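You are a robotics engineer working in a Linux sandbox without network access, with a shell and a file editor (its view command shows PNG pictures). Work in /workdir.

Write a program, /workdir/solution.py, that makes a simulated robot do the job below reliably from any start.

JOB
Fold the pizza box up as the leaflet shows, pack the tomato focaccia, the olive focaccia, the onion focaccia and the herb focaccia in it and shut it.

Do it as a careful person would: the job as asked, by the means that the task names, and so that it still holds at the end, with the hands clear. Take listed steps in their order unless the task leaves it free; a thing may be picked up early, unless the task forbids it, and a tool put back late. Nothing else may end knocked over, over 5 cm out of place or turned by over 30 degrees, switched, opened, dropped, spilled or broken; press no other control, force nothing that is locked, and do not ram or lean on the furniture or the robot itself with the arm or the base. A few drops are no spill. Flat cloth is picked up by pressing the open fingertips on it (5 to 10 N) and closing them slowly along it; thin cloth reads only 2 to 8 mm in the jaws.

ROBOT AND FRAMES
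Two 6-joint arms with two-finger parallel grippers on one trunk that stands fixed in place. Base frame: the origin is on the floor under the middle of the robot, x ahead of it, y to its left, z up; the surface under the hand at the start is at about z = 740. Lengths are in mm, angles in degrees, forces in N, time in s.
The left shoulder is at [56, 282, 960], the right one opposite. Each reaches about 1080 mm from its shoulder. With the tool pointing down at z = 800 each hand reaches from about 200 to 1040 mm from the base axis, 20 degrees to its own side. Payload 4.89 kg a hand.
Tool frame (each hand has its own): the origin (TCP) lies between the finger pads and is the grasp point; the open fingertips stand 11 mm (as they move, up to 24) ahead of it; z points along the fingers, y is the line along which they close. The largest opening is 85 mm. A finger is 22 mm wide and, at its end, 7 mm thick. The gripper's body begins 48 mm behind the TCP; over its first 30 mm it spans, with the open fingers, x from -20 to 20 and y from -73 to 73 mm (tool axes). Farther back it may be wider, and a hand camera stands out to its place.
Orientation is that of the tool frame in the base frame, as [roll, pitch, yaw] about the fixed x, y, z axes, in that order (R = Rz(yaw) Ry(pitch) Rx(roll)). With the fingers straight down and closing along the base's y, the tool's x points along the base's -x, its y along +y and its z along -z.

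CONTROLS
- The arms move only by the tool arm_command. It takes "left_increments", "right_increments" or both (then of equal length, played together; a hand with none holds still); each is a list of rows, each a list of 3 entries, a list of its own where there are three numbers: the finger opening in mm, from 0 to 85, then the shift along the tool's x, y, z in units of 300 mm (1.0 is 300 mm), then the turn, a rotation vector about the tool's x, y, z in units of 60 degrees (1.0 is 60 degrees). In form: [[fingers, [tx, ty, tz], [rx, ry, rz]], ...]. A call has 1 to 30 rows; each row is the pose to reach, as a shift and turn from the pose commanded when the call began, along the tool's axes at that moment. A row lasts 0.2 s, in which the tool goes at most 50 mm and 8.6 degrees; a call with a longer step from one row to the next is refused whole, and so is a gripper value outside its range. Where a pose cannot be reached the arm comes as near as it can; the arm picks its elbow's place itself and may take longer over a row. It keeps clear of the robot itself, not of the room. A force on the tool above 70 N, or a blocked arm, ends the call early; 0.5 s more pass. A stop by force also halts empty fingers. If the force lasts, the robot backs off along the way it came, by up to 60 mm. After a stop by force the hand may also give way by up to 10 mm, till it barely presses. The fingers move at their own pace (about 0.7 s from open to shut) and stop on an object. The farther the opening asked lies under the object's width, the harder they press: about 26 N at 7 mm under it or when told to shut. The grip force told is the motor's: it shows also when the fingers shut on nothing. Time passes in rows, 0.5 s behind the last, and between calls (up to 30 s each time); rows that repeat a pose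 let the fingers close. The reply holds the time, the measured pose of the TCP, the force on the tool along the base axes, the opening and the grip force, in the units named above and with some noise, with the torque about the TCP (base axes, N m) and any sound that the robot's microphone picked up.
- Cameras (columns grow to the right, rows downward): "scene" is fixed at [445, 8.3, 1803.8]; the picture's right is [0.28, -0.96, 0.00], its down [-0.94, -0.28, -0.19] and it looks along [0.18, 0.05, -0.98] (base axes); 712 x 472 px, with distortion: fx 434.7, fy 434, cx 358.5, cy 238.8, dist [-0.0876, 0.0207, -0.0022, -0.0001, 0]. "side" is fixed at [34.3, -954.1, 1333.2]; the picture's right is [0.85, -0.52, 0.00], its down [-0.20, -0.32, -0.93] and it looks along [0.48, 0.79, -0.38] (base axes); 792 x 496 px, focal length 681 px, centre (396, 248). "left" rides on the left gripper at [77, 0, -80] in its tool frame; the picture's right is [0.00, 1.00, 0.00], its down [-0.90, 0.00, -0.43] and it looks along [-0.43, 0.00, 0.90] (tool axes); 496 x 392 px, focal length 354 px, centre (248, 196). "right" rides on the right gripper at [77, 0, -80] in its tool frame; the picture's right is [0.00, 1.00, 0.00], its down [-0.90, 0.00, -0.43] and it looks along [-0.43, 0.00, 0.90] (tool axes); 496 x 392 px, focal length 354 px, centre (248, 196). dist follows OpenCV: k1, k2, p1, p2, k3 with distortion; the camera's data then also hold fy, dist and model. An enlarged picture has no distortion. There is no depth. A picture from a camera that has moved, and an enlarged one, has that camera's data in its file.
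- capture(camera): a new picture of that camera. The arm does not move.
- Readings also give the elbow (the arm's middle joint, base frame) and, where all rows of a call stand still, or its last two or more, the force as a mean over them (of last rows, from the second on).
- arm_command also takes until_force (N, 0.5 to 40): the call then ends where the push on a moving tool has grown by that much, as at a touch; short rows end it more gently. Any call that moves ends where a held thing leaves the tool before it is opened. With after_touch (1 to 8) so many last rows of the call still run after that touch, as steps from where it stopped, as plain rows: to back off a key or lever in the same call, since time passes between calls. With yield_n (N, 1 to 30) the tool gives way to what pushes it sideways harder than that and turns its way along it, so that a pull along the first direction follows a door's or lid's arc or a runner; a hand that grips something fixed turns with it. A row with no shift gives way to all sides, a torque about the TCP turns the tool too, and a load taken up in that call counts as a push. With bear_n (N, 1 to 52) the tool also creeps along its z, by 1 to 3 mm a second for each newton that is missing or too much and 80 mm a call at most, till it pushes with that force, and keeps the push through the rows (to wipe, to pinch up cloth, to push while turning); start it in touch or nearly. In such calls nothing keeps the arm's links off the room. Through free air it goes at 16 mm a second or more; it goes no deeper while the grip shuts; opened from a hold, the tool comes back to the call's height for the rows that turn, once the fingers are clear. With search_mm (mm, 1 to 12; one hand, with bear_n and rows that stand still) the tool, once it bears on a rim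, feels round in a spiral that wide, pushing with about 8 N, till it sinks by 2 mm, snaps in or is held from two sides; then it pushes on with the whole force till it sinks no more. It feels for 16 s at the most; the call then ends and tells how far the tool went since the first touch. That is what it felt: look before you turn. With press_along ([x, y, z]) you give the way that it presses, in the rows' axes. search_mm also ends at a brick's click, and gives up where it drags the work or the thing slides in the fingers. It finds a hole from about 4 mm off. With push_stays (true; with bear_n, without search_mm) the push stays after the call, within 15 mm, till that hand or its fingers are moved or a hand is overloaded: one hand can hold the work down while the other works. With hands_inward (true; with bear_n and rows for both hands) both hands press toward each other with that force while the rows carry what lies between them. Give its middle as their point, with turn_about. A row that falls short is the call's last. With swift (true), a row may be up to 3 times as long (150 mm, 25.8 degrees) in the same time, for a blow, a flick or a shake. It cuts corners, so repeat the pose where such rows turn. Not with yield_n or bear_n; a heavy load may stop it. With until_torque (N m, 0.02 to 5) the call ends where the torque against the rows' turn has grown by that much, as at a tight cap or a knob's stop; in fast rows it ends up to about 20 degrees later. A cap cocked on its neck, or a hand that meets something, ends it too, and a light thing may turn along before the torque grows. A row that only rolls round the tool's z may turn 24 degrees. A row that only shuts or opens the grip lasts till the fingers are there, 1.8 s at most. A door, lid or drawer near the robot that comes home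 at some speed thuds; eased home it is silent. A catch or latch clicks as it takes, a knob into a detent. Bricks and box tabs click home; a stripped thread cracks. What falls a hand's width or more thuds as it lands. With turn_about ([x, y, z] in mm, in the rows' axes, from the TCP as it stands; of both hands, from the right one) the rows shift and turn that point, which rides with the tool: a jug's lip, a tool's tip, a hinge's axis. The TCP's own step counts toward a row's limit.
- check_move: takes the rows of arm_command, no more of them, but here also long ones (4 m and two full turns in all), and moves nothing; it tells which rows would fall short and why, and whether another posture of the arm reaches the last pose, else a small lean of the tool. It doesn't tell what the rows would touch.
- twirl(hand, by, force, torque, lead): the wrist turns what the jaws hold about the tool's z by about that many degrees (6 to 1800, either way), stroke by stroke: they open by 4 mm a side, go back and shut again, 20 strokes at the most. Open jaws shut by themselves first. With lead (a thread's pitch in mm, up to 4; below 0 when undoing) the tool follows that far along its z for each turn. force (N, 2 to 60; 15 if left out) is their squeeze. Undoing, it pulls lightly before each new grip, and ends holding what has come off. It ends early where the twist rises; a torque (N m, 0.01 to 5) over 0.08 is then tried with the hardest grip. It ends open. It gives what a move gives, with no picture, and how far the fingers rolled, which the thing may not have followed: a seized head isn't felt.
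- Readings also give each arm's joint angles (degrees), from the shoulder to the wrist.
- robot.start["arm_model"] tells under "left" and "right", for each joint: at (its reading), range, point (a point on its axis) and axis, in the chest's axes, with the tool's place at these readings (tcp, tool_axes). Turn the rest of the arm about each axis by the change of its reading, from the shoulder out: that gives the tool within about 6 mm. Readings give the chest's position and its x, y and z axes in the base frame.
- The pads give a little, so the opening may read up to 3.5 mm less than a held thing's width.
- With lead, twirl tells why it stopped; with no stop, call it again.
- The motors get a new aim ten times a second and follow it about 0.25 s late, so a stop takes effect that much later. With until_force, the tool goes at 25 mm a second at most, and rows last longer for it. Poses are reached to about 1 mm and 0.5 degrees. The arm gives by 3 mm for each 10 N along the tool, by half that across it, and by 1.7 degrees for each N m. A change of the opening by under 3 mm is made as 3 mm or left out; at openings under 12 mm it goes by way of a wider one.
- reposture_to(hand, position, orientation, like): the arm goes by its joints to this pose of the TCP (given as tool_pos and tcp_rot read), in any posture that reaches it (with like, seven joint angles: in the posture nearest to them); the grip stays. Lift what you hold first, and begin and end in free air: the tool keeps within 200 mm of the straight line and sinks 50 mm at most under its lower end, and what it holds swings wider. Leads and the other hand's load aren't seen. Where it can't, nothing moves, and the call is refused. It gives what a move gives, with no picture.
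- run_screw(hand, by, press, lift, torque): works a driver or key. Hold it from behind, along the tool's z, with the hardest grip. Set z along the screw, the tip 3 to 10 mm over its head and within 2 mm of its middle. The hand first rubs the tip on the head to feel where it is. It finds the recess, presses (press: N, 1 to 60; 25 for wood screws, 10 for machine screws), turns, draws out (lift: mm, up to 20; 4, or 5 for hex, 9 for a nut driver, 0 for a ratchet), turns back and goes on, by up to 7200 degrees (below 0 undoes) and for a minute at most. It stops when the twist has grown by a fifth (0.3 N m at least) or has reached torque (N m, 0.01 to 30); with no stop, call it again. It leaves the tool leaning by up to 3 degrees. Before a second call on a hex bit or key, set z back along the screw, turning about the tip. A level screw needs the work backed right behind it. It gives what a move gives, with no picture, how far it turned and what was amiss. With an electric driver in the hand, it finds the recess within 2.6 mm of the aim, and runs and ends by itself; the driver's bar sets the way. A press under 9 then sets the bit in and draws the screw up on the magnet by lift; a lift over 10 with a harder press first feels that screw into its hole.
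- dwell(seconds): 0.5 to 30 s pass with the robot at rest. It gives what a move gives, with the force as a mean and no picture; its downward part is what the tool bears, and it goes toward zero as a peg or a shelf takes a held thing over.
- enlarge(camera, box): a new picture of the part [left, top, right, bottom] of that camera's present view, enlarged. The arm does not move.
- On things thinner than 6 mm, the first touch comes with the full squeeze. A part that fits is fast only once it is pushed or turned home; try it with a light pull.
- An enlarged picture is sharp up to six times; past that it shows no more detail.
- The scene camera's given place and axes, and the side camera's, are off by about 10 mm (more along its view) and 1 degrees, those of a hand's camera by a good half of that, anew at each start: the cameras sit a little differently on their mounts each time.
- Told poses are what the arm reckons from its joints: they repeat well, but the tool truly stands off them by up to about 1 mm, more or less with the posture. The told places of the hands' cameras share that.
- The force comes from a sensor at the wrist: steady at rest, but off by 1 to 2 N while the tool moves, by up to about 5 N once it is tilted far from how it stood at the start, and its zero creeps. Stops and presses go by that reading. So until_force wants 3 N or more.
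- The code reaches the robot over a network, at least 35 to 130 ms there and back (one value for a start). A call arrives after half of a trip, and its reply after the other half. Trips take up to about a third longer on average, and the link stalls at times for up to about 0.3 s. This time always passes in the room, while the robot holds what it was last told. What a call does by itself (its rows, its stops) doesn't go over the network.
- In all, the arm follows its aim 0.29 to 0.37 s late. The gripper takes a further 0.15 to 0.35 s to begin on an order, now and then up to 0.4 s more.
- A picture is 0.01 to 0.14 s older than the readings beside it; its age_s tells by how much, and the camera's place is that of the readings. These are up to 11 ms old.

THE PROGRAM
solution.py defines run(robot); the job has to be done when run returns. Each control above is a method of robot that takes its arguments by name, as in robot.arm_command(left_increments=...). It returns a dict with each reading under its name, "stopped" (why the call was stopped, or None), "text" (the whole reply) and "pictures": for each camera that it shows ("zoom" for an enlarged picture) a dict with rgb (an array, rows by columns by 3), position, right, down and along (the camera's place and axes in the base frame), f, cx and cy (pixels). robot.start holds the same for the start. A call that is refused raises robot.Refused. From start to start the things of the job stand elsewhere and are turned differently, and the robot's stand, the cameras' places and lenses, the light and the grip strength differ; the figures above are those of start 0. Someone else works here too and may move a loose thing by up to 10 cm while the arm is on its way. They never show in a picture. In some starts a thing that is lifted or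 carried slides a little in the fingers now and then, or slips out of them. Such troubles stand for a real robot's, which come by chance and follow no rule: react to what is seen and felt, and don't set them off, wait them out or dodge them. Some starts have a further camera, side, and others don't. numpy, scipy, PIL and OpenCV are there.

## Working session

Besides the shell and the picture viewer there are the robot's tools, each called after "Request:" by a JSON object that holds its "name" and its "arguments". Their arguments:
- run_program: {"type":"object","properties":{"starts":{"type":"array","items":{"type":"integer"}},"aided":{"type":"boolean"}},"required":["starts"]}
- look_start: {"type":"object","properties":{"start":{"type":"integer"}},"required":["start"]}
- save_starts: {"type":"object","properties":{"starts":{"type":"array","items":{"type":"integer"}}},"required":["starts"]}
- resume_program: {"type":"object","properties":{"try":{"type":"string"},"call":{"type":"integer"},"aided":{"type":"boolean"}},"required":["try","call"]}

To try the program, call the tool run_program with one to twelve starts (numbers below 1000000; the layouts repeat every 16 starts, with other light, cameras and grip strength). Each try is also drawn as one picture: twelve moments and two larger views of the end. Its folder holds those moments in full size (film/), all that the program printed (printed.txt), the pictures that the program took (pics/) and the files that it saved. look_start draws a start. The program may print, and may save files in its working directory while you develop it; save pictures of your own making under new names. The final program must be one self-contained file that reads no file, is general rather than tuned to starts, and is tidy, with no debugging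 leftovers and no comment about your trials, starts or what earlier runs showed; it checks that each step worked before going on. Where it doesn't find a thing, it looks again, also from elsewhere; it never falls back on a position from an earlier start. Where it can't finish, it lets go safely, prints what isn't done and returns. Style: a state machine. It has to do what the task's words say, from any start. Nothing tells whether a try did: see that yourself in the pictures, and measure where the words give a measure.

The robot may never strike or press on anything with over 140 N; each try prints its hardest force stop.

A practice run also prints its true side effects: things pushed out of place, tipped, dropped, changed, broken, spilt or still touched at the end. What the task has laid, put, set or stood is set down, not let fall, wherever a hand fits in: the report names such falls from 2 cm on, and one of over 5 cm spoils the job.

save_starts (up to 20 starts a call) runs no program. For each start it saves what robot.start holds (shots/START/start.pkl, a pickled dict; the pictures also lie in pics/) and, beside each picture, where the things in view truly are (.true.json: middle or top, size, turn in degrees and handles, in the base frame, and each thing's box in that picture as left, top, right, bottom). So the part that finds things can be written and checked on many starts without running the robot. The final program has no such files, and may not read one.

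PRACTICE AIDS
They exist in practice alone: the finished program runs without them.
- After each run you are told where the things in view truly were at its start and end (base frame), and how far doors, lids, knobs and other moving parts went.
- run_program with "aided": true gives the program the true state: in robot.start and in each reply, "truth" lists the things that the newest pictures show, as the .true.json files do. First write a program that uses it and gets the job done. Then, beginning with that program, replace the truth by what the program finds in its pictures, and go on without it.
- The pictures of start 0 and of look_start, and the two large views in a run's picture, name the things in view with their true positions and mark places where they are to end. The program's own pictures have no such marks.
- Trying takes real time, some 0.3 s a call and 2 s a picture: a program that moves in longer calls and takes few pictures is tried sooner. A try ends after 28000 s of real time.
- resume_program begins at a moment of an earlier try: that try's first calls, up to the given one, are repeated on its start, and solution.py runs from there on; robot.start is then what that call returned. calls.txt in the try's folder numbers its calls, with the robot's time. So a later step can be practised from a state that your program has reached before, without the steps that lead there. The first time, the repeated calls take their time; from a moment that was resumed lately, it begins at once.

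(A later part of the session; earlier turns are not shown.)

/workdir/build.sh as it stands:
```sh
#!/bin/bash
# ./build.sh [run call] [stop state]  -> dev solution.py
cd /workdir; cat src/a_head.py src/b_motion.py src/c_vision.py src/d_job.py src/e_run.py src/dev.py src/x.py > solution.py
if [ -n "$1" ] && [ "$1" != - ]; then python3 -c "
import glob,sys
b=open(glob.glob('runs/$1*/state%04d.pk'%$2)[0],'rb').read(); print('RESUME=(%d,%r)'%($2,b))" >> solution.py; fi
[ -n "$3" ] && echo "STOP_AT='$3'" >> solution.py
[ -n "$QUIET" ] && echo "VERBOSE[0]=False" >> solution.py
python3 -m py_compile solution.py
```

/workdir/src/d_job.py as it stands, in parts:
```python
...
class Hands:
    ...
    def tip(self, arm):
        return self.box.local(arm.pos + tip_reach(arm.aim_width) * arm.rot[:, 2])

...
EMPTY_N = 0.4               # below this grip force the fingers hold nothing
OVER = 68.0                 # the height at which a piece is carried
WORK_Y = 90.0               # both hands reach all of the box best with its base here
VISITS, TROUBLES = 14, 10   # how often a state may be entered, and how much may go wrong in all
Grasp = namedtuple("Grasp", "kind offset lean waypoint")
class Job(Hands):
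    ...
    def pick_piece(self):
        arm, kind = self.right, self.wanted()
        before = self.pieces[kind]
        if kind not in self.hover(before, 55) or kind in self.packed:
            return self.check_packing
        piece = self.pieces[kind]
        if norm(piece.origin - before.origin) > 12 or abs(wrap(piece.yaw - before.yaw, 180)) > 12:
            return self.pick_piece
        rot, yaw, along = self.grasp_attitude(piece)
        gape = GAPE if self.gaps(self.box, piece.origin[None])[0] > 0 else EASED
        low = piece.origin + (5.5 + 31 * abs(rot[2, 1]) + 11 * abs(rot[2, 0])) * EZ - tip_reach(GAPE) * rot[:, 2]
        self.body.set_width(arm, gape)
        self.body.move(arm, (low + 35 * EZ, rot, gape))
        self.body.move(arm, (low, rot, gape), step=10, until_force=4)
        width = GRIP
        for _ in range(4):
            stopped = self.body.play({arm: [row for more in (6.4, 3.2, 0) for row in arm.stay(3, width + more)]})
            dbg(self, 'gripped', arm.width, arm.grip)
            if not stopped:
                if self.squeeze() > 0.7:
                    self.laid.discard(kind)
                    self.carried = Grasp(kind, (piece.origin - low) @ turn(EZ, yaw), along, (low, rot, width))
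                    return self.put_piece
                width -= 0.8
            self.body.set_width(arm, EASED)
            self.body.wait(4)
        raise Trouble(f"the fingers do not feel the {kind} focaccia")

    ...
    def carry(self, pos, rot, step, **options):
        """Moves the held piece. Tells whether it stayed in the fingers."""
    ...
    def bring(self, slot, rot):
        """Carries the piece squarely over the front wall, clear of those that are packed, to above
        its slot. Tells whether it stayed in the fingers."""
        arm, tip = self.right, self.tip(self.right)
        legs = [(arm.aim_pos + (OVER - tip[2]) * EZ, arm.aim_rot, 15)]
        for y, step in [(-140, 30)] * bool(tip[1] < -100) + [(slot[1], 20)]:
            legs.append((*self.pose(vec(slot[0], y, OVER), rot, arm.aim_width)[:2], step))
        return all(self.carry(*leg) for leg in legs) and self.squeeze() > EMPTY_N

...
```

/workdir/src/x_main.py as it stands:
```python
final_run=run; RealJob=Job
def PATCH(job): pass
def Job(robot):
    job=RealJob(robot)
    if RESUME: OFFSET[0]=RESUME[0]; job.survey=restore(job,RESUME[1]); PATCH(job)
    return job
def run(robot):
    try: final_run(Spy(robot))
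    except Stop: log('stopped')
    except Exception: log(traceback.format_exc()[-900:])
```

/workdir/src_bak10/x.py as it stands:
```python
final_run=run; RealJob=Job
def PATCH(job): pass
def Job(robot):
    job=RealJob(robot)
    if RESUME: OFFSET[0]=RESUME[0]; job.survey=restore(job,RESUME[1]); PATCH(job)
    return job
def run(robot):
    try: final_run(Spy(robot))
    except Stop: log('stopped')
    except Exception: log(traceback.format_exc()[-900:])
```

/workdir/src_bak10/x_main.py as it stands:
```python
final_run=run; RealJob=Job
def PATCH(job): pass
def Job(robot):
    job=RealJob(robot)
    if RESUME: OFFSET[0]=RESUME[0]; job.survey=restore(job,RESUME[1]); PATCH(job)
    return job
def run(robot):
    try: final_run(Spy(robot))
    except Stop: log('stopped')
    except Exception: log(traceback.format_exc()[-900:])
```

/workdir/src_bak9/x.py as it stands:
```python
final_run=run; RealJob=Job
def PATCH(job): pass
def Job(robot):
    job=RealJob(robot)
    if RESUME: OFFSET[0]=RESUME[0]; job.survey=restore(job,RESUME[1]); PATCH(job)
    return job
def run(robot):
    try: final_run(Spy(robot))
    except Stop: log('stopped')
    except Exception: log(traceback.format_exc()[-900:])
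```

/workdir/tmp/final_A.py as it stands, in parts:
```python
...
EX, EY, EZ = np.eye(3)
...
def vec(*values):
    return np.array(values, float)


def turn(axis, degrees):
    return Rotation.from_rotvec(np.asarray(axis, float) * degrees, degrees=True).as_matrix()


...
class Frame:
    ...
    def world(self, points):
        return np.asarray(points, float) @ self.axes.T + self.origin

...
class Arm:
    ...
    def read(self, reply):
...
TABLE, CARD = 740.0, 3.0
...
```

```bash
cd /workdir && python3 - <<'E'
p='src/d_job.py'
t=open(p).read()
old=t[t.index("        arm, tip = self.right, self.tip(self.right)\n        legs ="):t.index("        return all(self.carry(*leg) for leg in legs)")]
new='''        arm, offset = self.right, self.box.axes @ self.carried.offset
        lift = max(0.0, TABLE + OVER - (arm.aim_pos + offset)[2])
        legs = [(arm.aim_pos + lift * EZ, arm.aim_rot, 15)]
        for y, step in [(-140, 30)] * bool(self.tip(arm)[1] < -100) + [(slot[1], 20)]:
            legs.append((self.box.world(vec(slot[0], y, OVER)) - offset, self.box.axes @ rot, step))
'''
t=t.replace(old,new)
old="""                    self.carried = Grasp(kind, (piece.origin - low) @ turn(EZ, yaw), along, (low, rot, width))
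"""
new="""                    offset = (piece.origin - low) @ turn(EZ, yaw) * vec(1, 0, 1)
                    self.carried = Grasp(kind, offset, along, (low, rot, width))
"""
assert old in t
t=t.replace(old,new)
old="OVER = 68.0                 # the height at which a piece is carried\n"
assert old in t
t=t.replace(old,"OVER = 66.0                 # a carried piece's underside passes the wall at this height, even if it sags\n")
open(p,'w').write(t)
E
cat tmp/jumps.py; python3 tmp/jumps.py 054 062 074 080 | cut -c1-220
```

```text
import sys,glob,pickle,json,re
import numpy as np
for d in sorted(sum([glob.glob(f'/workdir/runs/{p}*') for p in sys.argv[1:]],[])):
    st=int(d.split('start')[-1]); T0={}
    for f in glob.glob(f'/workdir/shots/{st%16}/pics/*.true.json'):
        for t in json.load(open(f))['things']: T0[t['name']]=t
    last={n:np.array(t['centre'],float) for n,t in T0.items() if 'centre' in t and ('focaccia' in n or n=='pizza box' or 'leaflet' in n)}
    out=[]
    for f in sorted(glob.glob(d+'/*.pkl'),key=lambda f:int(f.split('/')[-1].split('_')[0])):
        T=pickle.load(open(f,'rb'))['truth']; k=f.split('/')[-1][:-4]
        for n in last:
            if n in T:
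                c=np.array(T[n]['centre'],float)
                if np.linalg.norm(c-last[n])>8 and not ('focaccia' in n and n!='focaccia board' and (c[2]>770 or last[n][2]>770)): out.append(f"{k}:{n.split()[0]}{(c-last[n]).round().astype(int).tolist()}")
                last[n]=c
    print(d.split('/')[-1],{tuple(t['size']) for n,t in T.items() if n.endswith(' focaccia')},*out)
054_start0 {(68.0, 48.0, 21.0)} 02_see:pizza[-31, -33, 1]
054_start10 {(68.0, 48.0, 21.0)} 02_see:pizza[-112, -125, 1] 18_see:pizza[-12, -18, 0]
054_start13 {(68.0, 48.0, 21.0)} 02_see:pizza[-65, -4, 1] 19_see:pizza[-4, -62, 0]
054_start5 {(68.0, 48.0, 21.0)} 02_see:pizza[-104, 39, 1]
054_start7 {(68.0, 48.0, 21.0)} 02_see:pizza[-79, -60, 1]
054_start8 {(68.0, 48.0, 21.0)} 02_see:pizza[-60, 76, 1] 03_see:pizza[-3, 14, 0]
062_start1600 {(68.0, 48.0, 21.0)} 02_see:pizza[-34, -34, 1]
062_start1617 {(68.0, 48.0, 21.0)} 02_see:pizza[-32, 32, 1] 17_see:pizza[-14, 5, 0]
062_start1635 {(68.0, 48.0, 21.0)} 02_see:pizza[-59, -41, 1] 27_held:tomato[1, 370, -7]
062_start1652 {(68.0, 48.0, 21.0)} 02_see:pizza[-25, -20, 1] 13_see:pizza[2, 9, 0] 18_see:pizza[0, -103, 0] 19_see:pizza[-6, -20, 0]
062_start1669 {(68.0, 48.0, 21.0)} 02_see:pizza[-97, 36, 1] 03_see:pizza[-6, 11, 0]
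062_start1686 {(68.0, 48.0, 21.0)} 02_see:pizza[-36, -26, 1]
062_start1703 {(68.0, 48.0, 21.0)} 02_see:pizza[-75, -59, 1]
062_start1722 {(68.0, 48.0, 21.0)} 02_see:pizza[-100, -118, 1] 04_see:pizza[-10, -21, 0]
062_start1741 {(68.0, 48.0, 21.0)} 02_see:pizza[-65, 0, 1] 16_see:pizza[-2, -65, 0]
062_start1752 {(68.0, 48.0, 21.0)} 02_see:pizza[-51, 77, 1] 03_see:pizza[-2, 13, 0]
074_start3202 {(68.0, 48.0, 21.0)} 02_see:pizza[-97, -16, 1] 03_see:pizza[-2, 12, 0] 18_see:pizza[-9, -37, 0]
074_start3225 {(68.0, 48.0, 21.0)} 02_see:pizza[-94, -93, 1] 14_see:pizza[3, 8, 0]
074_start3243 {(68.0, 48.0, 21.0)} 02_see:pizza[-74, 31, 1] 03_see:pizza[-6, 8, 0] 21_see:pizza[-8, -21, 0]
074_start3260 {(68.0, 48.0, 21.0)} 02_see:pizza[-57, -35, 1] 17_see:pizza[-15, -7, 0]
074_start3278 {(68.0, 48.0, 21.0)} 02_see:pizza[-86, -28, 1] 04_see:pizza[-11, -3, 1] 19_see:pizza[2, -65, 0]
074_start3295 {(68.0, 48.0, 21.0)} 02_see:pizza[-86, -8, 1] 17_see:pizza[3, 8, 0]
074_start3296 {(68.0, 48.0, 21.0)} 02_see:pizza[-37, -30, 1] 17_see:pizza[-10, -9, 0]
074_start3315 {(68.0, 48.0, 21.0)} 02_see:pizza[-57, -50, 1] 18_see:pizza[-13, -6, 0]
074_start3334 {(68.0, 48.0, 21.0)} 02_see:pizza[-35, -26, 1] 18_see:pizza[-11, -2, 0]
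074_start3351 {(68.0, 48.0, 21.0)} 02_see:pizza[-71, -60, 1] 17_see:pizza[-16, -13, 0]
074_start3365 {(68.0, 48.0, 21.0)} 02_see:pizza[-96, 39, 1] 15_see:pizza[3, 8, 0]
074_start3386 {(68.0, 48.0, 21.0)} 02_see:pizza[-106, -121, 1] 03_see:pizza[-8, -18, 0] 18_see:pizza[-9, -3, 0]
080_start4800 set()
080_start4817 set()
080_start4834 set()
080_start4851 set()
080_start4868 set()
080_start4885 set()
080_start4902 set()
080_start4919 set()
080_start4936 set()
080_start4953 set()
080_start4970 set()
080_start4987 set()
```

```bash
cd /workdir; cp src/x_main.py src/x.py && QUIET=1 ./build.sh 080_start4885 391 shut && echo ok
```

```text
ok
```

Request:
{"name": "resume_program", "arguments": {"try": "080_start4885", "call": 391, "aided": true}}

```text
start 4885: the program ran to its end; ended at 828 s after 37 calls; force stops 0; side effects: none; picture: runs/086_start4885/film.png
truly, at the start (base frame, mm): pizza box middle [792.0, 42.0, 741.0], turned -5.0 degrees; tomato focaccia middle [918.0, -383.0, 760.0], turned -30.0 degrees; pizza box inside top [793.0, 43.0, 743.0], turned -5.0 degrees; olive focaccia middle [954.0, -312.0, 760.0], turned -36.0 degrees; onion focaccia middle [1004.0, -249.0, 760.0], turned -30.0 degrees; herb focaccia middle [1040.0, -177.0, 760.0], turned -36.0 degrees; pizza box left side middle [677.0, 52.0, 741.0], turned to 0.0 degrees (shut 90.0, open 0.0); pizza box left back ear middle [688.0, 172.0, 741.0], turned to 0.0 degrees (shut 90.0, open 0.0); pizza box left front ear middle [667.0, -70.0, 741.0], turned to -0.0 degrees (shut 90.0, open 0.0); pizza box left lid wing middle [708.0, 290.0, 741.0], turned to 0.0 degrees (shut 90.0, open 0.0); pizza box back wall middle [803.0, 162.0, 741.0], turned to -0.0 degrees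 (shut 90.0, open 0.0); pizza box front wall middle [782.0, -79.0, 741.0], turned to -0.0 degrees (shut 90.0, open 0.0); pizza box wall top middle [780.0, -106.0, 741.0], turned to -0.0 degrees (shut 90.0, open 0.0); pizza box inner wall middle [777.0, -133.0, 741.0], turned to 0.0 degrees (shut 90.0, open 0.0); pizza box lid middle [813.0, 277.0, 741.0], turned to 0.0 degrees (shut 90.0, open 0.0); pizza box right side middle [908.0, 32.0, 741.0], turned to 0.0 degrees (shut 90.0, open 0.0)
truly, at the end (base frame, mm): pizza box middle [686.0, 89.0, 741.0], turned -1.0 degrees; tomato focaccia middle [728.0, 127.0, 753.0], turned -1.0 degrees; pizza box inside top [686.0, 91.0, 743.0], turned -1.0 degrees; olive focaccia middle [648.0, 128.0, 753.0], turned -1.0 degrees; onion focaccia middle [725.0, 60.0, 753.0], turned -2.0 degrees; herb focaccia middle [651.0, 62.0, 753.0], turned -2.0 degrees; pizza box wall top middle [684.0, -4.0, 790.0], turned to 86.4 degrees (shut 90.0, open 0.0); pizza box lid flap middle [690.0, 374.0, 893.0], turned to 59.4 degrees (shut 90.0, open 0.0); pizza box inner wall middle [684.0, -1.0, 766.0], turned to 92.7 degrees (shut 90.0, open 0.0); pizza box front wall middle [684.0, -8.0, 766.0], turned to 89.4 degrees (shut 90.0, open 0.0); pizza box left front ear middle [622.0, -3.0, 766.0], turned to 89.6 degrees (shut 90.0, open 0.0); pizza box right front ear middle [747.0, -5.0, 766.0], turned to 89.6 degrees (shut 90.0, open 0.0); pizza box left side middle [594.0, 91.0, 766.0], turned to 89.0 degrees (shut 90.0, open 0.0); pizza box right side middle [778.0, 88.0, 766.0], turned to 89.0 degrees (shut 90.0, open 0.0); pizza box lid middle [689.0, 300.0, 821.0], turned to -0.9 degrees (shut 90.0, open 0.0); pizza box right lid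 wing middle [775.0, 291.0, 839.0], turned to 93.2 degrees (shut 90.0, open 0.0)
truly, parts that move: pizza box left side turns from 90 (shut) to 0 (open) degrees: 0 at the start, 0 to 138.5 on the way, 89 at the end; pizza box left back ear turns from 90 (shut) to 0 (open) degrees: 0 at the start, -8.3 to 148.3 on the way, 87.9 at the end; pizza box left front ear turns from 90 (shut) to 0 (open) degrees: -0 at the start, -8.4 to 143.9 on the way, 89.6 at the end; pizza box left lid wing turns from 90 (shut) to 0 (open) degrees: 0 at the start, 0 to 155.5 on the way, 89.3 at the end; pizza box back wall turns from 90 (shut) to 0 (open) degrees: -0 at the start, -0.2 to 89.3 on the way, 35.4 at the end; pizza box front wall turns from 90 (shut) to 0 (open) degrees: -0 at the start, -0 to 92.7 on the way, 89.4 at the end; pizza box wall top turns from 90 (shut) to 0 (open) degrees: -0 at the start, -0 to 86.5 on the way, 86.4 at the end; pizza box inner wall turns from 90 (shut) to 0 (open) degrees: 0 at the start, 0 to 120.2 on the way, 92.7 at the end
```

```bash
cd /workdir && cat runs/086_start4885/log.txt | cut -c1-240
```

```text
== pick_piece @391 t=765
 #3 pcs0 herb [1034.3 -173.   750. ] 144 err [-5.7  4.   0.5] 0 tilt 0 ;
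   STOP stopped in row 9 (right hand): the held thing left the tool; the commanded pose is now the measured one
 #6 gripped 47.7 0.9 | FL=59 fW=93 nW=89 BW=35 fF=90 fB=86 nB=88 | R [ 355.9 -255.6   21.9] F [-1.   0.9  1. ]
   STOP stopped in row 9 (right hand): the held thing left the tool; the commanded pose is now the measured one
 #9 gripped 48.8 4.7 |  | R [ 355.6 -255.3   21.9] F [0.3 0.2 0.9]
 #12 gripped 45.9 3.6 |  | R [ 355.5 -255.2   22.5] F [-0.   0.2  1.4]
 #18 feel 3.0 |  | R [ 355.5 -255.1   22.4] F [-0.3  0.1  2.4]
== put_piece @409 t=800
 #27 feel 3.1 | WT=86 nF=90 FW=89 IW=93 nS=89 fS=89 | R [-37.6 -28.   77.8] F [-0.   0.2  0.1]
 #29 disagrees 2.0 |  | R [-37.5 -27.9  77.8] F [-0.2  0.2  0.1]
 #29 held1 herb slide 2.5 true [ 7.8 -0.9 -0.3] tilt 9
 #31 set True 45.5 1.3 |  | R [-39.6 -27.7  14.9] F [0.1 0.2 1.2]
== check_packing @424 t=822
 #37 see2 169 0.86 moved [-0.4  0.2] -0.0 err [-1.5  0.4] -0.1 | 
 #37 pcs3 onion [723.8  61.1 741.5] 178 err [-1.2  1.1 -1. ] 0 tilt 0 ; herb [649.7  62.6 741.5] 178 err [-1.3  0.6 -1. ] 0 tilt 0 ; tomato [726.1 128.1 741.5] 178 err [-1.9  1.1 -1. ] -1 tilt 0 ; olive [646.8 128.7 741.5] 178 err [-1.2  0.
== shut @428 t=828
stopped
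```

```bash
cd /workdir && python3 mkfinal.py && python3 -m py_compile solution.py && rm -rf src_bak11 && cp -r src src_bak11 && cp solution.py tmp/final_B.py && diff tmp/final_A.py tmp/final_B.py; python3 -c "print([s%16 for s in (6405,6424,6441,6458,6475,6484,6502,6519,6541,6558,6575,6579)])"
```

```text
unused defs set()
unused attrs set()
unused names set()
longest line 120 lines 1516
971c971
< OVER = 68.0                 # the height at which a piece is carried
---
> OVER = 66.0                 # a carried piece's underside passes the wall at this height, even if it sags
1356c1356,1357
<                     self.carried = Grasp(kind, (piece.origin - low) @ turn(EZ, yaw), along, (low, rot, width))
---
>                     offset = (piece.origin - low) @ turn(EZ, yaw) * vec(1, 0, 1)
>                     self.carried = Grasp(kind, offset, along, (low, rot, width))
1387,1390c1388,1392
<         arm, tip = self.right, self.tip(self.right)
<         legs = [(arm.aim_pos + (OVER - tip[2]) * EZ, arm.aim_rot, 15)]
<         for y, step in [(-140, 30)] * bool(tip[1] < -100) + [(slot[1], 20)]:
<             legs.append((*self.pose(vec(slot[0], y, OVER), rot, arm.aim_width)[:2], step))
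---
>         arm, offset = self.right, self.box.axes @ self.carried.offset
>         lift = max(0.0, TABLE + OVER - (arm.aim_pos + offset)[2])
>         legs = [(arm.aim_pos + lift * EZ, arm.aim_rot, 15)]
>         for y, step in [(-140, 30)] * bool(self.tip(arm)[1] < -100) + [(slot[1], 20)]:
>             legs.append((self.box.world(vec(slot[0], y, OVER)) - offset, self.box.axes @ rot, step))
[5, 8, 9, 10, 11, 4, 6, 7, 13, 14, 15, 3]
```

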